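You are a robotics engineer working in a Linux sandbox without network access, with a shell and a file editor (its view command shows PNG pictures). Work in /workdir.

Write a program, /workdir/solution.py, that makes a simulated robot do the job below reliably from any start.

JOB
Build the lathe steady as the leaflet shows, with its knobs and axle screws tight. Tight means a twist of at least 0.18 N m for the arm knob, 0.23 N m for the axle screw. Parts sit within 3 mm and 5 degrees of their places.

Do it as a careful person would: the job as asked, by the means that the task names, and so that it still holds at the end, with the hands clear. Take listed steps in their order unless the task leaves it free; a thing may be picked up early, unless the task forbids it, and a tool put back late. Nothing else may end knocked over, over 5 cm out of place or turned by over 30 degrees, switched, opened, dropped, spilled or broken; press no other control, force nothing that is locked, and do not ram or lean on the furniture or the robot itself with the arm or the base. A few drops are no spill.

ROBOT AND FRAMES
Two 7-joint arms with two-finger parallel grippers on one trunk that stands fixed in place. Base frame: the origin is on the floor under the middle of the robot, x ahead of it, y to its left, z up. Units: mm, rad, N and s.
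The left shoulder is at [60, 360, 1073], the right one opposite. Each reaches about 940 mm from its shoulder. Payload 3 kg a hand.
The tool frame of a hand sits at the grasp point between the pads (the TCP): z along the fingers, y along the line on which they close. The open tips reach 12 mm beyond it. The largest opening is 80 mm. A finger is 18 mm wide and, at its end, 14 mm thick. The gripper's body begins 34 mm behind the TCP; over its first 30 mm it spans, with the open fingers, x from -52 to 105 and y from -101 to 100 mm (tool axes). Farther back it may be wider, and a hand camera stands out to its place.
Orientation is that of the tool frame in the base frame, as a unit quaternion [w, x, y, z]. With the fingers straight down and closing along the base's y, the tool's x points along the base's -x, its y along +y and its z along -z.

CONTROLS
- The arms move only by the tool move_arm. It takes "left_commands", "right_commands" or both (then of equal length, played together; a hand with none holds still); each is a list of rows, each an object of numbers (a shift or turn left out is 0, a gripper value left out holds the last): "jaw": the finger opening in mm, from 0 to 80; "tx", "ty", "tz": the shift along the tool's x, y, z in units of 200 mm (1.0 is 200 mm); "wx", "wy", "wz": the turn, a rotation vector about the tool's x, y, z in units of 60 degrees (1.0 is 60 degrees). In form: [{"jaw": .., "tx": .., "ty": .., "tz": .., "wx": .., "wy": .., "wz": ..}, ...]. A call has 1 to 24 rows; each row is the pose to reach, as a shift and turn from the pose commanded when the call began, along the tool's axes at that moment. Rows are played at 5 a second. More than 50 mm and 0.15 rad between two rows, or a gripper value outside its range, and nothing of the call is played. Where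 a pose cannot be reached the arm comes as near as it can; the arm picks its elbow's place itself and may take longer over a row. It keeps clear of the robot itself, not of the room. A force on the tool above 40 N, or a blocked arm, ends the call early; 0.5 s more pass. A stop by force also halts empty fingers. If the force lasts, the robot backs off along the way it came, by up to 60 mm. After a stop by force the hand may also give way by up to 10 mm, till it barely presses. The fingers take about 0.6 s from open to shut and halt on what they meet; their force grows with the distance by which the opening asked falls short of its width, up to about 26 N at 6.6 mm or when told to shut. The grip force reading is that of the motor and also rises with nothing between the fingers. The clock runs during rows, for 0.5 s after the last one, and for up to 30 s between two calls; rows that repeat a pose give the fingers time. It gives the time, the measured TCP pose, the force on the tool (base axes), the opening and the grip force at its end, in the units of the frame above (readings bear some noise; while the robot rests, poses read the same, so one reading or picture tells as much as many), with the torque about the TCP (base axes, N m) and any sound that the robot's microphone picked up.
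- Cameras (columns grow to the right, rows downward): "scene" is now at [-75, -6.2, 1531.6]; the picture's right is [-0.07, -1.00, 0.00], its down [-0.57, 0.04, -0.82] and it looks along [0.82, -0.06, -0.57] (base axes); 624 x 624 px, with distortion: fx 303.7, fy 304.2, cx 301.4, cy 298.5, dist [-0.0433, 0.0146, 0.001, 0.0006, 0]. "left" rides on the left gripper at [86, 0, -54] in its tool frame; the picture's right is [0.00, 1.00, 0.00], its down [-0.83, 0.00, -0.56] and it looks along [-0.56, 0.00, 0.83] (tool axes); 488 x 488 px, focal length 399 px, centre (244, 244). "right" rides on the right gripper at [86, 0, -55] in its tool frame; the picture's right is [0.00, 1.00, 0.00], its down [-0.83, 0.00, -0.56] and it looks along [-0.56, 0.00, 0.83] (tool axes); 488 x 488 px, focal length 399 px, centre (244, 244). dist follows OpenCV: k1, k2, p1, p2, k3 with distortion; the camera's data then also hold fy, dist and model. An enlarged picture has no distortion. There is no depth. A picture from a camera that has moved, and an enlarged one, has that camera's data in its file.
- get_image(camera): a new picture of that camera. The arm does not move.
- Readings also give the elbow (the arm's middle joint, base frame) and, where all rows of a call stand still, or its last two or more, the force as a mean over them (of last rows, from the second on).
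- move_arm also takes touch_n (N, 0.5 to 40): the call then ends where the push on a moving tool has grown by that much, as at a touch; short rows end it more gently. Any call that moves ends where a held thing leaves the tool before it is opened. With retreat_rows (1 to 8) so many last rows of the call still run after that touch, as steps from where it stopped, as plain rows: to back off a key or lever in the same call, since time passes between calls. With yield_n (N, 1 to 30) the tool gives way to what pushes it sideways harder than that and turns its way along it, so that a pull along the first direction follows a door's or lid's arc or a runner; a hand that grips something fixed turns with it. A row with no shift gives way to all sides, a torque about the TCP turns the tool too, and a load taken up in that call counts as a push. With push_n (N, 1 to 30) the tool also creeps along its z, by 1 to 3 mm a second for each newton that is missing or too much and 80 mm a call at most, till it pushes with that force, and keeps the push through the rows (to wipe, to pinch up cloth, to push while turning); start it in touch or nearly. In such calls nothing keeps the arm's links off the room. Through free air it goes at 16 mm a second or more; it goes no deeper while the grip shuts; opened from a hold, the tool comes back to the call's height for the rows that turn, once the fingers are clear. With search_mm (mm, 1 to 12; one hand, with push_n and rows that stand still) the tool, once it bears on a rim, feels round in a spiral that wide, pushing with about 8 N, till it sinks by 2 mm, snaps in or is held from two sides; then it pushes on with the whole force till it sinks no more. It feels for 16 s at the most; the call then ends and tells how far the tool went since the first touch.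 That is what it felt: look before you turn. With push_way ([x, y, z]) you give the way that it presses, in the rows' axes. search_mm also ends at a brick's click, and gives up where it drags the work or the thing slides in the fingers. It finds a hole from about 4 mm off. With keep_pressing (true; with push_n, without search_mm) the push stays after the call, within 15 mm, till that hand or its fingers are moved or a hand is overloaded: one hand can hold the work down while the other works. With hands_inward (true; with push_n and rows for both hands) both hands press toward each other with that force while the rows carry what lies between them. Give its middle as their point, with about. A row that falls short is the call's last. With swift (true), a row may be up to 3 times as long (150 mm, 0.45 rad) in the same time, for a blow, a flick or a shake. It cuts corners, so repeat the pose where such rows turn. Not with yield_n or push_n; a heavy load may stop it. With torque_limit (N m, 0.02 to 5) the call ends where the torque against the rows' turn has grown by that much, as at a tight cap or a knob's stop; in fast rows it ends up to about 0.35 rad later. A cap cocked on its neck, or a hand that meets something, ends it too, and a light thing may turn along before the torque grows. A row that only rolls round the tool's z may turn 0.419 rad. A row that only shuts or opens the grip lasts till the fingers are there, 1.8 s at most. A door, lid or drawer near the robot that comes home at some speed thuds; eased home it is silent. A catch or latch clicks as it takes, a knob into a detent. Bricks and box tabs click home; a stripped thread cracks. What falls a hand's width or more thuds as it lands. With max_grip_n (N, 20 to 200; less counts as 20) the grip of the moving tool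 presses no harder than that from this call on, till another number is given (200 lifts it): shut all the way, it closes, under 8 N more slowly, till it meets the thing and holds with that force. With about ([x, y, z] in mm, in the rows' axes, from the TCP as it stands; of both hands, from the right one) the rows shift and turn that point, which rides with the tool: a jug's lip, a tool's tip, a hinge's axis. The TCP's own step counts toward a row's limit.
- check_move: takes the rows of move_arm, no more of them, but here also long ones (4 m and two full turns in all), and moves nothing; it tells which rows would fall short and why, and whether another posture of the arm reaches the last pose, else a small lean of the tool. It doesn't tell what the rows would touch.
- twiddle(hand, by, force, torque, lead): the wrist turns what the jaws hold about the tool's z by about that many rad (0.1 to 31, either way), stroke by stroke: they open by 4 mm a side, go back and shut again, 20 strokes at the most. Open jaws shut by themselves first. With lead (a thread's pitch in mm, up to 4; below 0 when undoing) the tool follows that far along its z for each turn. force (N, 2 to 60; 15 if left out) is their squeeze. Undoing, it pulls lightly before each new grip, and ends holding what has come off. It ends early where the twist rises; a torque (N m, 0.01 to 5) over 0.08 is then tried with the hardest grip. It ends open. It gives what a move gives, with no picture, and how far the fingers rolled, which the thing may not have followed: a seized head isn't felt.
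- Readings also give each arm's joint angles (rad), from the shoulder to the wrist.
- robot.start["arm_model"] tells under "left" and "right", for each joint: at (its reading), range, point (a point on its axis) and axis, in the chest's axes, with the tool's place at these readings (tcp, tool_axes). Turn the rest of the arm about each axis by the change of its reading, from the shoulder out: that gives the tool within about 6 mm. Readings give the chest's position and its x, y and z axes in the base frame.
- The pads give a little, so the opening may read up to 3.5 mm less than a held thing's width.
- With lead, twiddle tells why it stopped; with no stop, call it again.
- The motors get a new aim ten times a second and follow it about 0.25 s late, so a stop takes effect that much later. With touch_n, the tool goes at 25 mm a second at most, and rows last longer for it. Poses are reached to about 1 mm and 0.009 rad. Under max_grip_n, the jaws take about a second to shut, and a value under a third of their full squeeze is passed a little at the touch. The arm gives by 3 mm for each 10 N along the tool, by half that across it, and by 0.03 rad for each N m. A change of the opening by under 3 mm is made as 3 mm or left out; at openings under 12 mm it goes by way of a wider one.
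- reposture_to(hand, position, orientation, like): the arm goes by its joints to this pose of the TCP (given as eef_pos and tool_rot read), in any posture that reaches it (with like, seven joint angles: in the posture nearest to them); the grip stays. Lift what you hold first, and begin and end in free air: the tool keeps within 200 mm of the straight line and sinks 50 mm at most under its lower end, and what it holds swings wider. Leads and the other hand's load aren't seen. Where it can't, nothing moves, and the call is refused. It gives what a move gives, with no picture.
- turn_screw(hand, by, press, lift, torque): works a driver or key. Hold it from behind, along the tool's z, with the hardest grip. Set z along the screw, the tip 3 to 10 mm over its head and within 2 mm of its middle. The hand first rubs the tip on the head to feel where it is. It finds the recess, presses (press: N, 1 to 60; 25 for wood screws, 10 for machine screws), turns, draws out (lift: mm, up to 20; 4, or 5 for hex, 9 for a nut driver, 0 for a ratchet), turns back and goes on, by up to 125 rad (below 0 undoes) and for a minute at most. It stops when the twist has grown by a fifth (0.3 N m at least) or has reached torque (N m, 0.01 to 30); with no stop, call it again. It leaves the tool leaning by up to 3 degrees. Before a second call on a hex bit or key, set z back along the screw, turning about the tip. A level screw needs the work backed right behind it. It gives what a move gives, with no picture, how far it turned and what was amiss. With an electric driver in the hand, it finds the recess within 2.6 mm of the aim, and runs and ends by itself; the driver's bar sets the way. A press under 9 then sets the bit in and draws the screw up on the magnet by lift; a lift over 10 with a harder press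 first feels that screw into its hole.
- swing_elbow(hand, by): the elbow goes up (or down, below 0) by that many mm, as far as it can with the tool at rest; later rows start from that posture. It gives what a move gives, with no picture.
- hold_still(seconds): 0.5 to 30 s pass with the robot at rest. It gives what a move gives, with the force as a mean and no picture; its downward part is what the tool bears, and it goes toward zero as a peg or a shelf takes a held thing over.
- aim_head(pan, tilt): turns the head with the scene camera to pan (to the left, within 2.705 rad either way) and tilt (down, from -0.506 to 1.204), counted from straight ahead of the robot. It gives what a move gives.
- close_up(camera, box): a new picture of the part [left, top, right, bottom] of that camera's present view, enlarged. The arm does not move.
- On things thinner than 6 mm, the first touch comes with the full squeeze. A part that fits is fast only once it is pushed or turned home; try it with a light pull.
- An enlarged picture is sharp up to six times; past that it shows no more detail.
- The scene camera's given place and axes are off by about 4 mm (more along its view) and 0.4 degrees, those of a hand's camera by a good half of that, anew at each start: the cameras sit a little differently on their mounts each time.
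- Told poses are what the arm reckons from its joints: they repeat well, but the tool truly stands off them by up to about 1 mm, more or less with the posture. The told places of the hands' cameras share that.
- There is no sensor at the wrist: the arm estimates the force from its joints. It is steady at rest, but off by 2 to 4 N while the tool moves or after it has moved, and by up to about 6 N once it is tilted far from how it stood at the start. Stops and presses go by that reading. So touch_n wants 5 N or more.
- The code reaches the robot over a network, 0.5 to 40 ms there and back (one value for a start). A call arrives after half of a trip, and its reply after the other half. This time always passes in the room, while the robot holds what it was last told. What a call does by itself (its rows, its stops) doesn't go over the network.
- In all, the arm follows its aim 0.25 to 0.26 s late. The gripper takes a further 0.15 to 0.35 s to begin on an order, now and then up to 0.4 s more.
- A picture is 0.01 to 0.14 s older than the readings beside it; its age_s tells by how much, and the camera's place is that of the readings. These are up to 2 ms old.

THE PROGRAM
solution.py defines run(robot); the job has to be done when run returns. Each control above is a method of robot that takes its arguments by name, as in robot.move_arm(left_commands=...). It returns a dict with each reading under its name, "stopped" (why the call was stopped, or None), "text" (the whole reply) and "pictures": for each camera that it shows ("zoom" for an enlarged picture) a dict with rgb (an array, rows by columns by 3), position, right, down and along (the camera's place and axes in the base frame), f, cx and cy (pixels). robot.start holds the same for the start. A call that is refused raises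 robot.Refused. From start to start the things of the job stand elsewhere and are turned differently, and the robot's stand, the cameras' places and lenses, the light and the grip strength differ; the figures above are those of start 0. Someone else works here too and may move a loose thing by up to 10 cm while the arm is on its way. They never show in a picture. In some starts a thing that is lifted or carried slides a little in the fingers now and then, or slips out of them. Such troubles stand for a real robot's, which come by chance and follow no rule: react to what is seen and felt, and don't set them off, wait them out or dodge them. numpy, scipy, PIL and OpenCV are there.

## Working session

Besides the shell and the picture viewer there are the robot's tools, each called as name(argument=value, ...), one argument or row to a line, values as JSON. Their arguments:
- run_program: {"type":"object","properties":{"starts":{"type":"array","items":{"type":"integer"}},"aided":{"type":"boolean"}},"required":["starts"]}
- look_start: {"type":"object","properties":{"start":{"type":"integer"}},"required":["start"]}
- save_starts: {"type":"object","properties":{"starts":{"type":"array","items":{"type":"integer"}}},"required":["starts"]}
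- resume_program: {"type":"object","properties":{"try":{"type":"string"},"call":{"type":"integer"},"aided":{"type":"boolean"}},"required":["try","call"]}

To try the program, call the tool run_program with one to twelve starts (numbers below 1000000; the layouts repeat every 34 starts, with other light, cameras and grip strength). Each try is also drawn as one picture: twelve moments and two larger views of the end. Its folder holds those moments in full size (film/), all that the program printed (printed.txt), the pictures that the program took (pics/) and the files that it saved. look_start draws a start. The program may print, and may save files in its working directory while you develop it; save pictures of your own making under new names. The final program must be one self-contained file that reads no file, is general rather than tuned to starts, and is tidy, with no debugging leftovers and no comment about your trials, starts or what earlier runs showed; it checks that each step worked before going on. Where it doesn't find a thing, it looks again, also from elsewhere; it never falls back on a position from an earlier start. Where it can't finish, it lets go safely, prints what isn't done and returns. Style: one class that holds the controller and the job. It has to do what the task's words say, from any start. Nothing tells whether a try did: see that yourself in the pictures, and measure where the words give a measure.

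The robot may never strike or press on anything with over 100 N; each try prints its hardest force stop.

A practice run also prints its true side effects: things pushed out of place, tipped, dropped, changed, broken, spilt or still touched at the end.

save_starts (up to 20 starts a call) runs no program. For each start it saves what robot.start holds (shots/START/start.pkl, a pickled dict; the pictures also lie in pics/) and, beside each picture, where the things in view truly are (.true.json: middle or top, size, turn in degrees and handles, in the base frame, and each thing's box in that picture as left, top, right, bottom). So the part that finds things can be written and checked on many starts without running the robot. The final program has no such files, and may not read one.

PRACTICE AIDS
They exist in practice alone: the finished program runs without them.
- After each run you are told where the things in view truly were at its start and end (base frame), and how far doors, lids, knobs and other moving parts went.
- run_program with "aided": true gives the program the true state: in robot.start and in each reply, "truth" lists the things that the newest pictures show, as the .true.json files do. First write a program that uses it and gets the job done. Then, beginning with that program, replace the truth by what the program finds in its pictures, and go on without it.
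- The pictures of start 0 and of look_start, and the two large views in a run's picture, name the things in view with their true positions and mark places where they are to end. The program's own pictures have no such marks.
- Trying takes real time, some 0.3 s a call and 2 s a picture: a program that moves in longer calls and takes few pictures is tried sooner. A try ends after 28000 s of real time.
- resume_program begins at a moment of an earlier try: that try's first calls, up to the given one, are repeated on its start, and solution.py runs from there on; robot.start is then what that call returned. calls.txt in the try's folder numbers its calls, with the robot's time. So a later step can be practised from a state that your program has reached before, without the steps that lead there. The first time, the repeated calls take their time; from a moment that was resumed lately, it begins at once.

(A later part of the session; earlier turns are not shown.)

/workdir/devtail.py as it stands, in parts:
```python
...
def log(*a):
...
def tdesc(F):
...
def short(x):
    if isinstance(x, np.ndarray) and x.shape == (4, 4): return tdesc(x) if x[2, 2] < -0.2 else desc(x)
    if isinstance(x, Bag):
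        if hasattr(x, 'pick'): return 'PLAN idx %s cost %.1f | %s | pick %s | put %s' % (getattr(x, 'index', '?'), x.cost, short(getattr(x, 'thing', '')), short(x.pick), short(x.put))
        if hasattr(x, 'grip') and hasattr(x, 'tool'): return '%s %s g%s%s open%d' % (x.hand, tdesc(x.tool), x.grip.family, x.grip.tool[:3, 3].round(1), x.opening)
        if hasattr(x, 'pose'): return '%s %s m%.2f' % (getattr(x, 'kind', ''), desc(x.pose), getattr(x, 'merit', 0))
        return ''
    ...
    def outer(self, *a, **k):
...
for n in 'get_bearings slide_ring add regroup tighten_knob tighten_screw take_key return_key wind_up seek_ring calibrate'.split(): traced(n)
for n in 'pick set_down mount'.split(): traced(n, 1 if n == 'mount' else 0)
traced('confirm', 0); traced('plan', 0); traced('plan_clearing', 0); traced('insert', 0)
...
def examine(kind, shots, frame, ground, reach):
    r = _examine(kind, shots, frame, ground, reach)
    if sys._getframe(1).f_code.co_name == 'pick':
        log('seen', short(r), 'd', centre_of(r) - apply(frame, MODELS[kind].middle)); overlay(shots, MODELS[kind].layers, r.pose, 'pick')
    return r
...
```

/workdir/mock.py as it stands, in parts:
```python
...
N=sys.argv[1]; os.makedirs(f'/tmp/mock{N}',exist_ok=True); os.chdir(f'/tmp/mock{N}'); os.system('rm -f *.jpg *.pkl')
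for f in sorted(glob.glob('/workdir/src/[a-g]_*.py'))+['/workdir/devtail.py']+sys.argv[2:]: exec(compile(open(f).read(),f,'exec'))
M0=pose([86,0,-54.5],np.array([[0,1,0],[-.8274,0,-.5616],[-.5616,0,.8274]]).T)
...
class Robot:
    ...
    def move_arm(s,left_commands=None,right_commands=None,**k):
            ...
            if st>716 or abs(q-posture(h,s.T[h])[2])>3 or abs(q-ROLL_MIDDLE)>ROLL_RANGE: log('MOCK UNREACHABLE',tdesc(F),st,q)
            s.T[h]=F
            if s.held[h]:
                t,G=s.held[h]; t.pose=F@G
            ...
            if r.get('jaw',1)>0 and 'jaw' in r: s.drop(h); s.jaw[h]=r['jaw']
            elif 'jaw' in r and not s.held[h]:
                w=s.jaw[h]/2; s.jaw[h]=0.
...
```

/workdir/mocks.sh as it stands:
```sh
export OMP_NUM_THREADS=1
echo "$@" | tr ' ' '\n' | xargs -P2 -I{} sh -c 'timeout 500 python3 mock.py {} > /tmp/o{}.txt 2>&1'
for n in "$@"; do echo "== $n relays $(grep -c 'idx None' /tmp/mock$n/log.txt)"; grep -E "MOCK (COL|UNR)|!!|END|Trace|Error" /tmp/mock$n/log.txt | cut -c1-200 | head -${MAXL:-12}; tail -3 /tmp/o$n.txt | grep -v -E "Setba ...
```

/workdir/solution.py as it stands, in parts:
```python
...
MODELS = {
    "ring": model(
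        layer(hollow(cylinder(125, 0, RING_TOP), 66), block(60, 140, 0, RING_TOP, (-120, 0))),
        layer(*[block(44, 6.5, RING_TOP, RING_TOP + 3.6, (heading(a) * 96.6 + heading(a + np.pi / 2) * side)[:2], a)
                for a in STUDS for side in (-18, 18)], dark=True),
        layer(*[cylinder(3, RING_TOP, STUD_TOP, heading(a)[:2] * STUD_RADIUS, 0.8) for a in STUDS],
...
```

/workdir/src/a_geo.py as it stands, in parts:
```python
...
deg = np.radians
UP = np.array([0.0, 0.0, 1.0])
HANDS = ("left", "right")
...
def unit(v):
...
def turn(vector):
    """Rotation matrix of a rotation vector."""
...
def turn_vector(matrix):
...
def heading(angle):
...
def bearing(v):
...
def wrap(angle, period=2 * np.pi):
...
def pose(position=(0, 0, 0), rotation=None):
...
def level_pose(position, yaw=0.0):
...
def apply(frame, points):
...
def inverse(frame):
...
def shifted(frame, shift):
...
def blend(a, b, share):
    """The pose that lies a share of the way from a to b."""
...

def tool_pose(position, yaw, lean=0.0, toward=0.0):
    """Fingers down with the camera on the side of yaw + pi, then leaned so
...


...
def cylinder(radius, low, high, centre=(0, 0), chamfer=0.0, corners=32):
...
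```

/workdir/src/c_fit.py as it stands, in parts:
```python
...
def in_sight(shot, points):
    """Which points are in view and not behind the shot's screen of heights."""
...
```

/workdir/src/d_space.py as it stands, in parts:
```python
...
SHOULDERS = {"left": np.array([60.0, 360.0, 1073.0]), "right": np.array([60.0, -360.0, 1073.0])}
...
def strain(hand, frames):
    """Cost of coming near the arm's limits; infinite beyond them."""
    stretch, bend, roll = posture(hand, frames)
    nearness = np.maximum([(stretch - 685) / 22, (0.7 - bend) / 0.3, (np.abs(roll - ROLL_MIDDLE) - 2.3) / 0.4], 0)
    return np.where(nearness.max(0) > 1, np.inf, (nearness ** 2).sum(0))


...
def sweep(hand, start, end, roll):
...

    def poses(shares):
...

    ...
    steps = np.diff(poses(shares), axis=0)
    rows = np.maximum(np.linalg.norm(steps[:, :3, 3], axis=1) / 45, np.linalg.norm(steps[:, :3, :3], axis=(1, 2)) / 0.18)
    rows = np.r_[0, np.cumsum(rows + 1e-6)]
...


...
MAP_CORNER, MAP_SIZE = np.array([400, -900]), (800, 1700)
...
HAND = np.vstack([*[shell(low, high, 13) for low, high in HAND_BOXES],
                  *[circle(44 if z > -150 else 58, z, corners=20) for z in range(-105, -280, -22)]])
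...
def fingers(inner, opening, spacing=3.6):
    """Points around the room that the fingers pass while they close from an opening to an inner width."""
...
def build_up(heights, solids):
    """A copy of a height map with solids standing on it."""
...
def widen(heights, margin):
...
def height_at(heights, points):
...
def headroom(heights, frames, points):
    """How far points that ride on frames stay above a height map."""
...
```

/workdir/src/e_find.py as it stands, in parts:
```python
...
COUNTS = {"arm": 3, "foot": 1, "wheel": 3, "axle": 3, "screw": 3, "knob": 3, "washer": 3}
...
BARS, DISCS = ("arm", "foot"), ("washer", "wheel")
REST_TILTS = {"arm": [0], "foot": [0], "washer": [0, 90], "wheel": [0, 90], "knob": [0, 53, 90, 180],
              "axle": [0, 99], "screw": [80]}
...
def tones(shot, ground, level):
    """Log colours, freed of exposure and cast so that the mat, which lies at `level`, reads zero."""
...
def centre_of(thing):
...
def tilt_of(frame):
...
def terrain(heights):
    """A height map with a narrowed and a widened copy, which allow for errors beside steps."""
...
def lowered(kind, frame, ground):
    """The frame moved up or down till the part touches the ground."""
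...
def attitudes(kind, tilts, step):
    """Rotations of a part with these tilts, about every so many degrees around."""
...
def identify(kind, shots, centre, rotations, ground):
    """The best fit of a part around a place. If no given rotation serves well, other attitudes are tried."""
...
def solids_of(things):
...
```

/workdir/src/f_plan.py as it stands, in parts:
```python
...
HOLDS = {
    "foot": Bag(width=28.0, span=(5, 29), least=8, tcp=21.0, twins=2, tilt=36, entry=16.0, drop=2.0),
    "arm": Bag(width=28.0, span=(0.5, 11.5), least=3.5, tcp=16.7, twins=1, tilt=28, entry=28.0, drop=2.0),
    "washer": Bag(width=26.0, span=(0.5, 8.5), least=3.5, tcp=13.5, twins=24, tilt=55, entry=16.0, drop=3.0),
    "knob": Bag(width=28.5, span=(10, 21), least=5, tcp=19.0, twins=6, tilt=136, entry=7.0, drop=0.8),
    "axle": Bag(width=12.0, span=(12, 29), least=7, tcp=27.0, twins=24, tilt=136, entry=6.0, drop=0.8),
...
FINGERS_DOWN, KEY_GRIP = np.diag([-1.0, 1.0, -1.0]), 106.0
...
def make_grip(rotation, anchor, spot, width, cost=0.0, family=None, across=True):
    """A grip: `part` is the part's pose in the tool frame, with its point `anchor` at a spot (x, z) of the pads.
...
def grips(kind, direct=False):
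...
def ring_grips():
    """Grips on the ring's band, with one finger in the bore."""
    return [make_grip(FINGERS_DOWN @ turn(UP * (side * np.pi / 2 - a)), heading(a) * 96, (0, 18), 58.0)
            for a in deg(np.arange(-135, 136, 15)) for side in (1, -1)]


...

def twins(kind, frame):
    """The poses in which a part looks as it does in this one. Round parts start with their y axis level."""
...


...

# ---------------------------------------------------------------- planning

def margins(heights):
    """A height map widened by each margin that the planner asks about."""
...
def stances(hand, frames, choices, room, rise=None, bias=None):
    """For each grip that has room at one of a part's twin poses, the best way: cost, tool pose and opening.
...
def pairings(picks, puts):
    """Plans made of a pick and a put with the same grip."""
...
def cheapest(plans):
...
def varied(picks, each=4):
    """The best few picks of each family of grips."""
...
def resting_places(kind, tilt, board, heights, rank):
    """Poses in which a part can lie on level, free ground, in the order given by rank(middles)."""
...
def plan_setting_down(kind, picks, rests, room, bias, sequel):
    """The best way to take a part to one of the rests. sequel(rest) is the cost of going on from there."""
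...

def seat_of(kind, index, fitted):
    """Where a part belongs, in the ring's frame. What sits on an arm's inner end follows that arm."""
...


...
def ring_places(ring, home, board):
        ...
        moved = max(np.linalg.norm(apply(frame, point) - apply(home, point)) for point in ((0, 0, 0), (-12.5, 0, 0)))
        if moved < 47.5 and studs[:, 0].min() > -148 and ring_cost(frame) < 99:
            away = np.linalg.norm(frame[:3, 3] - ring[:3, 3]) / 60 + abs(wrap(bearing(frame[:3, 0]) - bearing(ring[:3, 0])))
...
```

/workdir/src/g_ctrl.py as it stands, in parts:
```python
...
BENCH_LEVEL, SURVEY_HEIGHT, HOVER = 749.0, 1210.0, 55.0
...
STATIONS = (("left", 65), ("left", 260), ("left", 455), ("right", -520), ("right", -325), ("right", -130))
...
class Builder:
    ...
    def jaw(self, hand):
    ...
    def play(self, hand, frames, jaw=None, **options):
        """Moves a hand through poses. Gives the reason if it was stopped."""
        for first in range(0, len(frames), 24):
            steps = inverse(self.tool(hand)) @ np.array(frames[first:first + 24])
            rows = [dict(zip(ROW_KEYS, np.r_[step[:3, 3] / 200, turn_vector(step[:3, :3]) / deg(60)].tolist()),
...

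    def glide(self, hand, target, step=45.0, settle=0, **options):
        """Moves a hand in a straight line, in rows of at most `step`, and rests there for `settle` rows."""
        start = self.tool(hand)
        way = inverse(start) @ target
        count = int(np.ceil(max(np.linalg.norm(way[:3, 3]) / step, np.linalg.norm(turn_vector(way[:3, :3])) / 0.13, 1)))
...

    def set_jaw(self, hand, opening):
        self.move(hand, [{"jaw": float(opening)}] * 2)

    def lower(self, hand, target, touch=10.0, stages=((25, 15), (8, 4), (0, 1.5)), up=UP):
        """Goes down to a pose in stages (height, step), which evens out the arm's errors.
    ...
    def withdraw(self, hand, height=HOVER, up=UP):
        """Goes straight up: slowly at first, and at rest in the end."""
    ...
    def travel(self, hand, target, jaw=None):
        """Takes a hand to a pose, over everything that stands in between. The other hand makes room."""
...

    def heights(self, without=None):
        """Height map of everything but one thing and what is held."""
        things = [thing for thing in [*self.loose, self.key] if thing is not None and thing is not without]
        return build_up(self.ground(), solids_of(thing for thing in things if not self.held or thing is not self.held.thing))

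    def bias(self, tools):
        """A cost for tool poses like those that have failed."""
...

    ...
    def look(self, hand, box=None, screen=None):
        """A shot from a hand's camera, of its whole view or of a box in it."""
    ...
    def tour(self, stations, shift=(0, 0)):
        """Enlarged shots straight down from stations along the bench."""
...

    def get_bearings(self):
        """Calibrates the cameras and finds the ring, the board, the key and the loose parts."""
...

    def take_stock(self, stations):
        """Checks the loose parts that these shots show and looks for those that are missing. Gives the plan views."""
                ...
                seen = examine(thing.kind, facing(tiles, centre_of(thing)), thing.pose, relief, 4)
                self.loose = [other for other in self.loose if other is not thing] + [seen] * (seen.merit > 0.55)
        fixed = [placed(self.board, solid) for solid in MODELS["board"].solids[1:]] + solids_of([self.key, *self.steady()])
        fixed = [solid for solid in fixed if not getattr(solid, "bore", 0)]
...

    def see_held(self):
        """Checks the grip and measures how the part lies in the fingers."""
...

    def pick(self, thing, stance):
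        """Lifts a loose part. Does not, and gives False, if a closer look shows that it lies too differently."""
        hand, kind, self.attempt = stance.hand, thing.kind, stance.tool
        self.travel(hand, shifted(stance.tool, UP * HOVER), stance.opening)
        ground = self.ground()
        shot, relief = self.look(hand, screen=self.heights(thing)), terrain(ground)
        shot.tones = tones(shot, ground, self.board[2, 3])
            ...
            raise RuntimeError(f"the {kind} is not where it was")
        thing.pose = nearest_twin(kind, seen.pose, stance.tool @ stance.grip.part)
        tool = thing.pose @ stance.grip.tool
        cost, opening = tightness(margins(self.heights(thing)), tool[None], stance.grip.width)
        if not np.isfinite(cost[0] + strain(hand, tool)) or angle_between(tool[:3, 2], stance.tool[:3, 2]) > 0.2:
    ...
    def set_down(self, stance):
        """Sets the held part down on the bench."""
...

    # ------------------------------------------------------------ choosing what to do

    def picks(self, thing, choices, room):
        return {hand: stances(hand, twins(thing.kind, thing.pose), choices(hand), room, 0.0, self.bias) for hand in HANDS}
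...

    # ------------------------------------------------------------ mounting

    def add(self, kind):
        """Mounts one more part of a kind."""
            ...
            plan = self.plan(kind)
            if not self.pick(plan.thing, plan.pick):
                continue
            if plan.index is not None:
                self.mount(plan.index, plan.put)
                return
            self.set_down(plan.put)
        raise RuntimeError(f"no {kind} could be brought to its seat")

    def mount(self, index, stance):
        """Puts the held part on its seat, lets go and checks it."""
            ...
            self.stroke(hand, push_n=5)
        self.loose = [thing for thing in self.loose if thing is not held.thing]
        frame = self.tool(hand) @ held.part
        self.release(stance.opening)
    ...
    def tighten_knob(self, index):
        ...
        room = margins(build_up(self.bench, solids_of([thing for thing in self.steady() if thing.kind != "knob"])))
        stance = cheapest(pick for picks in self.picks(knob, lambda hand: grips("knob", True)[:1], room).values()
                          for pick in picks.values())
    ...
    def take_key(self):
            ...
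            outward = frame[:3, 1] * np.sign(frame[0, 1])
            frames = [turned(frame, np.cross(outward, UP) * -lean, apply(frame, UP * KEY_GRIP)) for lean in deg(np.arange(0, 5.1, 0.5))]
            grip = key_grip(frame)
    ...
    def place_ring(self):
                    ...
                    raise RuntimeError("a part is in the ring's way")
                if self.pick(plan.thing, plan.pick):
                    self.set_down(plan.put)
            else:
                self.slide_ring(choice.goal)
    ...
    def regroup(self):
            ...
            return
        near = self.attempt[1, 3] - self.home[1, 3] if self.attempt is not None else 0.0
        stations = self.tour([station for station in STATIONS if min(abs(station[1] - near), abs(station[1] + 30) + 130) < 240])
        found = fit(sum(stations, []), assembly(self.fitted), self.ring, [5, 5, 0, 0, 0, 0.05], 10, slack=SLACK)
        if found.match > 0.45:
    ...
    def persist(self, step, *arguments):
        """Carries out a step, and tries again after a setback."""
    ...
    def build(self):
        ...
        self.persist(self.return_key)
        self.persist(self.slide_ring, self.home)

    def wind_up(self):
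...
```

View /workdir/pics/m.png

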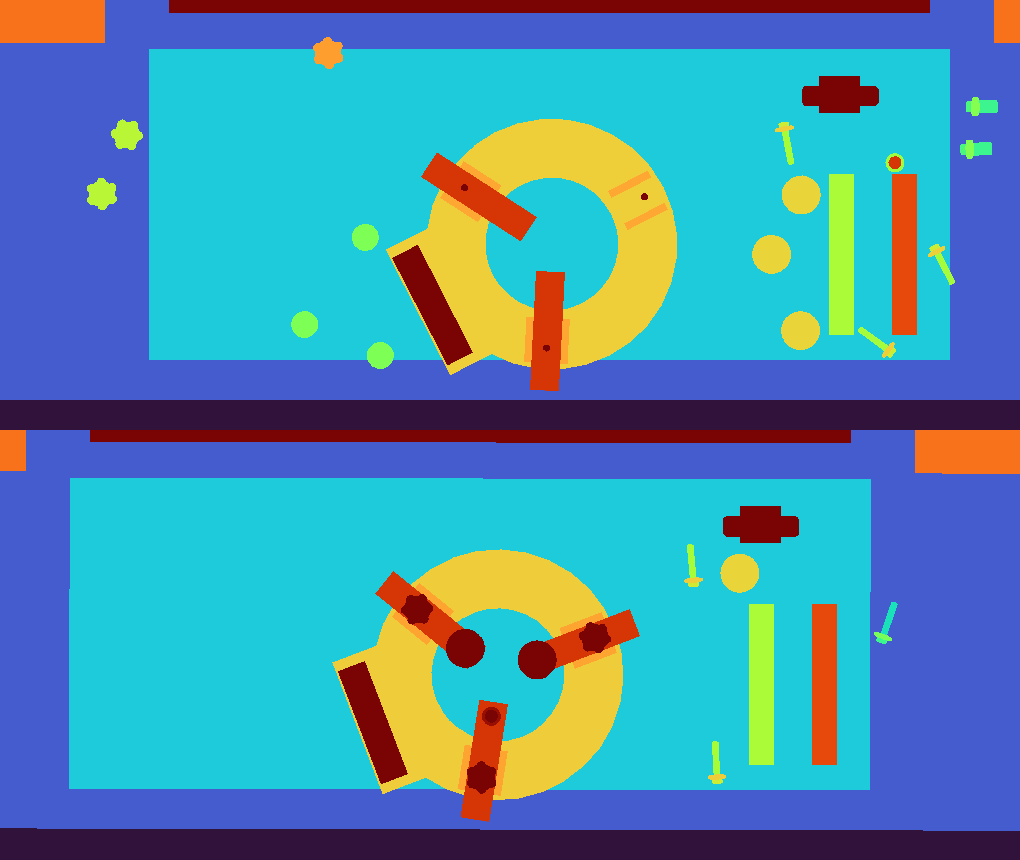

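```bash
cd /workdir; python3 - <<'E'
p='/workdir/src/f_plan.py'; s=open(p).read()
i=s.index('def twins'); j=s.index('# ---------------------------------------------------------------- planning')
s=s[:i]+'''def lies(frame):
    return abs(frame[2, 2]) < 0.7


def twins(kind, frame):
    """The poses in which a part looks as it does in this one. One that lies on its side may also be rolled a little."""
    count = HOLDS[kind].twins
    if count == 24 and tilt_of(frame) > 0.02:
        frame = pose(frame[:3, 3], turn(UP * bearing(frame[:3, 2])) @ turn([0, tilt_of(frame), 0]))
    spins = np.arange(count) * 360 / count
    if lies(frame):
        spins = np.add.outer(spins[::12 if count == 24 else 1], np.arange(-18, 19, 6)).ravel()
    return np.array([frame @ level_pose((0, 0, 0), spin) for spin in deg(spins)])


def nearest_twin(kind, frame, like):
    """The twin of a part's pose that is turned least against another pose."""
    if kind in DISCS and frame[:3, 2] @ like[:3, 2] < 0:
        frame = frame @ pose(2 * MODELS[kind].middle, turn([np.pi, 0, 0]))
    count, own = HOLDS[kind].twins, frame[:3, :3].T @ like[:3, :3]
    spin = np.arctan2(own[1, 0] - own[0, 1], own[0, 0] + own[1, 1])
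    return frame @ level_pose((0, 0, 0), spin if count == 24 or lies(frame) else spin - wrap(spin, 2 * np.pi / count))


'''+s[j:]
s=s.replace('''    return [make_grip(FINGERS_DOWN @ turn(UP * (side * np.pi / 2 - a)), heading(a) * 96, (0, 18), 58.0)
            for a in deg(np.arange(-135, 136, 15)) for side in (1, -1)]''','''    return [make_grip(FINGERS_DOWN @ turn(UP * (side * np.pi / 2 - a)), heading(a) * 96, (0, depth), 58.0, depth / 3)
            for a in deg(np.arange(-135, 136, 15)) for side in (1, -1) for depth in (17, 24)]''')
s=s.replace('''def seat_of(''','''def pushes(hand, thing, way, length, room, own, bias):
    """Ways to push a thing with shut fingers, `length` mm along a level direction. `own` is the thing's height map."""
    points, tips = apply(thing.pose, MODELS[thing.kind].skin), fingers(0, 0)
    aim = points[points[:, 2] > points[:, 2].max() - 2].mean(0) * [1, 1, 0]
    leans = [(0, 0), *product(deg([20, 40]), bearing(aim - SHOULDERS[hand]) + deg([0, 60, -60, 120, -120]))]
    for yaw, (lean, toward) in product(bearing(way) + deg([0, 90, 180, 270]), leans):
        tool = tool_pose(aim, yaw, lean, toward)
        path = np.array([shifted(tool, way * step - tool[:3, 2] * [9, 9, 0]) for step in np.arange(-75, length, 3)])
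        floors, tops = -headroom(room[2], path, tips), -headroom(own, path, tips)
        levels = np.maximum.accumulate(floors[::-1])[::-1] + 1.5
        for start in np.flatnonzero((tops < levels)[:20] & (tops.max() > levels + 4)[:20])[-1:]:
            lane = path[start:start + length // 3 + 2] + pose(UP * levels[start], np.zeros((3, 3))) * [[1], [1], [1], [0]]
            cost = 3 * strain(hand, lane).max() + lean + (levels[start] - points[:, 2].min()) / 10 + np.max(bias(lane[:1]))
            if np.isfinite(cost) and headroom(room[7], lane[::3], HAND).min() > 3:
                yield Bag(hand=hand, tool=lane[0], end=lane[-1], cost=cost)


def plan_push(thing, room, bias, sequel):
    """The best push that brings a thing to where the cost sequel(pose) of going on is finite."""
    points, plans = apply(thing.pose, MODELS[thing.kind].skin), []
    own, ground = widen(build_up(np.zeros(MAP_SIZE, np.float32), solids_of([thing])), 3), terrain(room[0])
    for way in map(heading, deg(np.arange(0, 360, 22.5))):
        for length in (30, 60, 90, 120):
            lane = points + way * np.arange(3, length + 25, 3)[:, None, None]
            under = height_at(ground.narrow, lane)
            if (under > lane[..., 2] + 1.5).any() or under.min() < points[:, 2].min() - 25:
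                break
            push = cheapest(push for hand in HANDS for push in pushes(hand, thing, way, length, room, own, bias))
            if push:
                push.cost += length / 40 + sequel(lowered(thing.kind, shifted(thing.pose, way * length), ground))
                plans += [push] if np.isfinite(push.cost) else []
    return cheapest(plans)


def seat_of(''')
s=s.replace("if moved < 47.5 and","if moved < 44 and")
open(p,'w').write(s)

p='/workdir/src/a_geo.py'; s=open(p).read()
s=s.replace('''def tool_pose(''','''def line(a, b, step=45.0):
    """Poses on the straight way from a to b, no more than a step and 0.135 rad apart."""
    way = inverse(a) @ b
    count = int(np.ceil(max(np.linalg.norm(way[:3, 3]) / step, np.linalg.norm(turn_vector(way[:3, :3])) / 0.135, 1)))
    return [blend(a, b, row / count) for row in range(1, count + 1)]


def tool_pose(''')
open(p,'w').write(s)
p='/workdir/src/d_space.py'; s=open(p).read()
s=s.replace("axis=1) / 45,","axis=1) / 44,").replace("(stretch - 685) / 22","(stretch - 685) / 25")
open(p,'w').write(s)

p='/workdir/src/g_ctrl.py'; s=open(p).read()
s=s.replace('''        """Moves a hand through poses. Gives the reason if it was stopped."""
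''','''        """Moves a hand through poses. Gives the reason if it was stopped."""
        frames = [row for before, frame in zip([self.tool(hand), *frames], frames) for row in line(before, frame)]
''')
i=s.index('        start = self.tool(hand)\n        way = inverse(start)'); j=s.index('    def set_jaw')
s=s[:i]+'''        return self.play(hand, line(self.tool(hand), target, step) + [target] * settle, **options)

'''+s[j:]
s=s.replace('''    def heights(self, without=None):
        """Height map of everything but one thing and what is held."""
        things = [thing for thing in [*self.loose, self.key] if thing is not None and thing is not without]
        return build_up(self.ground(), solids_of(thing for thing in things if not self.held or thing is not self.held.thing))
''','''    def heights(self, *without):
        """Height map of everything but these things and what is held."""
        skipped = {id(thing) for thing in (*without, self.held and self.held.thing, None)}
        return build_up(self.ground(), solids_of(thing for thing in [*self.loose, self.key] if id(thing) not in skipped))
''')
# pick / sight / push
i=s.index('    def pick(self'); j=s.index('        thing.pose = nearest_twin(kind, seen.pose')
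s=s[:i]+'''    def pick(self, thing, stance):
        """Lifts a loose part. Does not, and gives False, if a closer look shows that it lies too differently."""
        hand, kind, self.attempt = stance.hand, thing.kind, stance.tool
        self.travel(hand, shifted(stance.tool, UP * HOVER), stance.opening)
        self.see_loose(hand, thing)
'''+s[j:].replace('''        thing.pose = nearest_twin(kind, seen.pose, stance.tool @ stance.grip.part)
        tool = thing.pose @ stance.grip.tool
''','''        tool = nearest_twin(kind, thing.pose, stance.tool @ stance.grip.part) @ stance.grip.tool
''')
s=s.replace('''    def see_held(self):''','''    def see_loose(self, hand, thing):
        """Corrects a loose part's pose from where a hand is, unless it is hidden from there."""
        kind, ground = thing.kind, self.ground()
        shot, relief = self.look(hand, screen=self.heights(thing)), terrain(ground)
        if in_sight(shot, apply(thing.pose, MODELS[kind].skin)).mean() < 0.3:
            return
        shot.tones = tones(shot, ground, self.board[2, 3])
        seen = examine(kind, [shot], thing.pose, relief, 5)
        if seen.merit < 0.6:
            rotations = attitudes(kind, [0] if kind in (*DISCS, "knob") else [], 20) + [thing.pose[:3, :3]]
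            seen = max(seen, identify(kind, [shot], centre_of(thing), rotations, relief), key=lambda found: found.merit)
        if seen.merit < 0.3:
            self.forget(thing)
            raise RuntimeError(f"the {kind} is not where it was")
        thing.pose = seen.pose

    def see_held(self):''')
s=s.replace('''    def bias(self''','''    def forget(self, thing):
        self.loose = [other for other in self.loose if other is not thing]

    def bias(self''')
s=s.replace('''                self.loose = [other for other in self.loose if other is not thing] + [seen] * (seen.merit > 0.55)
''','''                self.forget(thing)
                self.loose += [seen] * (seen.merit > 0.55)
''')
s=s.replace("        self.loose = [thing for thing in self.loose if thing is not held.thing]\n","        self.forget(held.thing)\n")
s=s.replace('''    # ------------------------------------------------------------ choosing what to do
''','''    def push(self, thing, push):
        """Pushes a loose part along with the shut fingers and looks where it ends."""
        hand, before, self.attempt = push.hand, centre_of(thing), push.tool
        self.travel(hand, shifted(push.tool, UP * HOVER), 0)
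        self.see_loose(hand, thing)
        if np.linalg.norm(centre_of(thing) - before) < 3:
            if self.lower(hand, push.tool, 8.0) > 1.5:
                raise RuntimeError(f"the hand was stopped on its way down beside the {thing.kind}")
            self.glide(hand, push.end, 4, touch_n=10)
            self.glide(hand, shifted(self.tool(hand), unit((push.tool - push.end)[:3, 3]) * 6))
            self.withdraw(hand)
            self.flops.append(push.tool)
            self.take_stock(self.tour(self.stations_near(push.end)))

    def shift(self, plan):
        """Brings a loose part to another place on the bench."""
        if hasattr(plan, "push"):
            self.push(plan.thing, plan.push)
        elif self.pick(plan.thing, plan.pick):
            self.set_down(plan.put)

    # ------------------------------------------------------------ choosing what to do
''')
i=s.index('    def picks(self'); j=s.index('    # ------------------------------------------------------------ mounting')
s=s[:i]+'''    def picks(self, thing, choices, room, hands=HANDS):
        """The ways to take a thing with one of some grips, for each hand that has any."""
        found = {hand: stances(hand, twins(thing.kind, thing.pose), choices, room, 0.0, self.bias) for hand in hands}
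        return {hand: picks for hand, picks in found.items() if picks}

    def pick_cost(self, thing, choices, room, hands=HANDS):
        return min((pick.cost + pick.grip.cost for picks in self.picks(thing, choices, room, hands).values()
                    for pick in picks.values()), default=np.inf)

    def plan_direct(self, thing, goals, room):
        """The best plan that takes a thing with one grip to one of the goals, which are stances by hand."""
        return cheapest(plan for goal in goals for hand, puts in goal.items()
                        for picks in self.picks(thing, [put.grip for put in puts.values()], room, [hand]).values()
                        for plan in pairings(picks, puts))

    def plan_detour(self, thing, tilt, sequel, hands=HANDS, reach=800, keep_out=()):
        """The best plan that sets a thing down within reach of one of the hands. sequel(thing, room) is the cost from there."""
        heights = self.heights(thing)
        room = margins(heights)
        picks = {hand: varied(own) for hand, own in self.picks(thing, grips(thing.kind), room).items()}
        if not picks:
            return None

        def rank(middles):
            spans = [np.min([np.hypot(*(middles - SHOULDERS[hand])[:, :2].T) for hand in group], 0) for group in (picks, hands)]
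            return (sum(np.where(span < reach, (np.maximum(span - 620, 0) / 180) ** 2, np.inf) for span in spans)
                    + np.linalg.norm(middles - centre_of(thing), axis=1) / 400
                    + 2.0 * (apply(inverse(self.board), middles)[:, 0] < -150))

        rests = resting_places(thing.kind, tilt, self.board, build_up(heights, keep_out), rank)
        plan = plan_setting_down(thing.kind, picks, rests, room, self.bias, lambda rest: sequel(Bag(kind=thing.kind, pose=rest), room))
        return plan and Bag(**vars(plan), thing=thing, index=None)

    def plan_clearing(self, thing, keep_out):
        """A plan that takes a thing out of some solids."""
        plans = (self.plan_detour(thing, tilt, lambda *_: 0.0, keep_out=keep_out) for tilt in REST_TILTS[thing.kind])
        return next(filter(None, plans), None)

    def plans_to_free(self, thing):
        """Plans that make a thing easier to take: its neighbours are moved away, or it is pushed out of its corner."""
        def distance(other):
            return np.linalg.norm(centre_of(other) - centre_of(thing))

        room, choices = margins(self.heights(thing)), grips(thing.kind)
        neighbours = sorted((other for other in self.loose if 0 < distance(other) < 130), key=distance)
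        clearings = (self.plan_clearing(other, [cylinder(130, 0, 2000, centre_of(thing)[:2])]) for other in neighbours)
        if self.pick_cost(thing, choices, margins(self.heights(*self.loose))) < self.pick_cost(thing, choices, room):
            yield from clearings
        push = plan_push(thing, room, self.bias, lambda frame: self.pick_cost(Bag(kind=thing.kind, pose=frame), choices, room))
        yield push and Bag(thing=thing, push=push, index=None)
        yield from clearings

    def plans(self, kind):
        """Moves toward mounting a part, the most direct first: to its seat `index` or, with none, to a better place."""
        things, room = [thing for thing in self.loose if thing.kind == kind], margins(self.heights())
        goals = {index: {hand: stances(hand, twins(kind, self.ring @ seat_of(kind, index, self.fitted)), grips(kind, True),
                                       room, None, self.bias) for hand in HANDS}
                 for index in range(COUNTS[kind]) if (kind, index) not in self.fitted}
        hands = [hand for hand in HANDS if any(goal[hand] for goal in goals.values())]
        if not hands:
            raise RuntimeError(f"the seat of the {kind} is out of reach")
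        options, rooms = {index: [] for index in goals}, [margins(self.heights(thing)) for thing in things]
        for (thing, room), (index, goal) in product(zip(things, rooms), goals.items()):
            plan = self.plan_direct(thing, [goal], room)
            options[index] += [Bag(**vars(plan), thing=thing, index=index)] if plan else []
        yield cheapest(min(filter(None, options.values()), key=len, default=[]))

        def mounting(thing, room):
            return getattr(self.plan_direct(thing, goals.values(), room), "cost", np.inf)

        def handing_over(thing, room):
            return self.pick_cost(thing, grips(kind), room, hands)

        def standing_up(thing, room):
            return self.pick_cost(thing, [grip for grip in grips(kind) if grip.across and -64 < grip.family[0] <= 0], room, hands)

        yield cheapest(filter(None, [self.plan_detour(thing, REST_TILTS[kind][0], mounting, hands) for thing in things]))
        for thing, room in zip(things, rooms):
            if handing_over(thing, room) == np.inf:
                yield self.plan_detour(thing, REST_TILTS[kind][0], handing_over, hands, 900)
            if kind in ("axle", "knob"):
                yield self.plan_detour(thing, 99 if kind == "axle" else 90, standing_up, hands)
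        for thing in things:
            yield from self.plans_to_free(thing)

    def plan(self, kind):
        plan = next(filter(None, self.plans(kind)), None)
        if not plan:
            raise RuntimeError(f"no {kind} can be taken as it lies")
        return plan

'''+s[j:]
s=s.replace('''            if not self.pick(plan.thing, plan.pick):
                continue
            if plan.index is not None:
                self.mount(plan.index, plan.put)
                return
            self.set_down(plan.put)
''','''            if plan.index is None:
                self.shift(plan)
            elif self.pick(plan.thing, plan.pick):
                self.mount(plan.index, plan.put)
                return
''')
s=s.replace('''                if self.pick(plan.thing, plan.pick):
                    self.set_down(plan.put)
            else:''','''                self.shift(plan)
            else:''')
s=s.replace('self.picks(knob, lambda hand: grips("knob", True)[:1], room)','self.picks(knob, grips("knob", True)[:1], room)')
s=s.replace("np.cross(outward, UP) * -lean","np.cross(outward, UP) * lean")
s=s.replace("        self.persist(self.slide_ring, self.home)\n","")
s=s.replace('''        near = self.attempt[1, 3] - self.home[1, 3] if self.attempt is not None else 0.0
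        stations = self.tour([station for station in STATIONS if min(abs(station[1] - near), abs(station[1] + 30) + 130) < 240])
''','''        stations = self.tour(self.stations_near(self.ring, self.ring if self.attempt is None else self.attempt))
''')
s=s.replace('''    def get_bearings(self):''','''    def stations_near(self, *frames):
        return [(hand, y) for hand, y in STATIONS if any(abs(self.home[1, 3] + 12 + y - frame[1, 3]) < 190 for frame in frames)]

    def get_bearings(self):''')
open(p,'w').write(s)

p='/workdir/devtail.py'; s=open(p).read()
s=s.replace("sys._getframe(1).f_code.co_name == 'pick'","sys._getframe(1).f_code.co_name == 'see_loose'")
s=s.replace("        if hasattr(x, 'pick'):","        if hasattr(x, 'push'): return 'PLAN PUSH cost %.1f | %s | %s %s -> %s' % (x.push.cost, short(x.thing), x.push.hand, tdesc(x.push.tool), x.push.end[:3, 3].round())\n        if hasattr(x, 'pick'):")
s=s.replace("'pick set_down mount'","'pick set_down mount push'")
open(p,'w').write(s)
p='/workdir/mock.py'; s=open(p).read()
s=s.replace('''            s.T[h]=F
''','''            step=(F-s.T[h])[:3,3]; s.T[h]=F
            if s.jaw[h]==0 and abs(step[2])<.3 and 0<np.linalg.norm(step)<5:
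                for t in s.things:
                    if headroom(build_up(np.zeros(MAP_SIZE,np.float32),solids_of([t])),F,fingers(0,0))<-1: t.pose=shifted(t.pose,step*[1,1,0]); t.pose=lowered(t.kind,t.pose,terrain(s.bench)); log('MOCK pushed',t.kind,centre_of(t))
                continue
''')
s=s.replace("            elif 'jaw' in r and not s.held[h]:","            elif 'jaw' in r and s.jaw[h]==0: pass\n            elif 'jaw' in r and not s.held[h]:")
open(p,'w').write(s)
E
MAXL=8 ./mocks.sh 11 12 13 14 15 16 17 4; grep -h "PUSH" /tmp/mock*/log.txt | cut -c1-250
```

```text
== 11 relays 9
 553  858.3   !! plan RuntimeError('no wheel can be taken as it lies')
 621  953.6   !! plan RuntimeError('no screw can be taken as it lies')
 638  981.5   !! plan RuntimeError('no screw can be taken as it lies')
 654 1007.5   !! plan RuntimeError('no screw can be taken as it lies')
 670 1033.5   !! plan RuntimeError('no screw can be taken as it lies')
 686 1059.5   !! plan RuntimeError('no screw can be taken as it lies')
 702 1085.5   !! plan RuntimeError('no screw can be taken as it lies')
 705 1093.0 END undone ['screw 2 is not mounted', 'screw 3 is not mounted', 'screw 1 is not tight'] real 79 cpu 78
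== 12 relays 7
 682 1497.6 END undone [] real 51 cpu 51
== 13 relays 14
 410  663.0  !! add RuntimeError('no knob could be brought to its seat')
 616  978.6   MOCK COLLISION -4.2 [ 590.6 -345.9  759. ] yaw-20 lean47>-4
 781 1692.9 END undone [] real 70 cpu 69
== 14 relays 10
 119  180.3    MOCK COLLISION -0.4 [633.3 -48.  782.4] yaw-2 lean0>-23
 739 1610.5 END undone [] real 56 cpu 56
== 15 relays 9
 725 1576.3 END undone [] real 53 cpu 53
== 16 relays 7
 684 1507.4 END undone [] real 51 cpu 50
== 17 relays 3
 205  305.2   !! plan RuntimeError('no washer can be taken as it lies')
 221  330.0   !! plan RuntimeError('no washer can be taken as it lies')
 237  356.0   !! plan RuntimeError('no washer can be taken as it lies')
 253  382.0   !! plan RuntimeError('no washer can be taken as it lies')
 269  408.0   !! plan RuntimeError('no washer can be taken as it lies')
 285  434.0   !! plan RuntimeError('no washer can be taken as it lies')
 288  441.5 END undone ['washer 3 is not mounted', 'knob 1 is not mounted', 'knob 2 is not mounted', 'knob 3 is not mounted', 'axle 1 is not mounted', 'axle 2 is not mounted', 'axle 3 is not mounted',
== 4 relays 9
 559  887.9   !! plan RuntimeError('no wheel can be taken as it lies')
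 579  912.5   !! plan RuntimeError('no wheel can be taken as it lies')
 599  939.3   !! plan RuntimeError('no wheel can be taken as it lies')
 619  966.1   !! plan RuntimeError('no wheel can be taken as it lies')
 639  992.9   !! plan RuntimeError('no wheel can be taken as it lies')
 659 1019.7   !! plan RuntimeError('no wheel can be taken as it lies')
 662 1027.2 END undone ['wheel 3 is not mounted', 'screw 1 is not mounted', 'screw 2 is not mounted', 'screw 3 is not mounted'] real 76 cpu 77
```

```bash
cd /workdir; ls; wc -l src/*.py
```

```text
all_truth.txt
base0.py
cal.py
cam.py
cams0.pkl
collect.py
dat.py
dat2.py
dbg.py
det.py
dev.py
devtail.py
exp.py
kin.py
last.sh
lib0.py
meas.py
meas2.py
meas3.py
meas4.py
meas5.py
mk.sh
mock.py
mocks.sh
mont.py
ov.py
par.sh
pics
runs
shots
solution.py
src
start0
t1.py
t2.py
t3.py
t4.py
t5.py
t6.py
xb.py
   168 src/a_geo.py
    81 src/b_models.py
   233 src/c_fit.py
   110 src/d_space.py
   268 src/e_find.py
   300 src/f_plan.py
   759 src/g_ctrl.py
  1919 total
```

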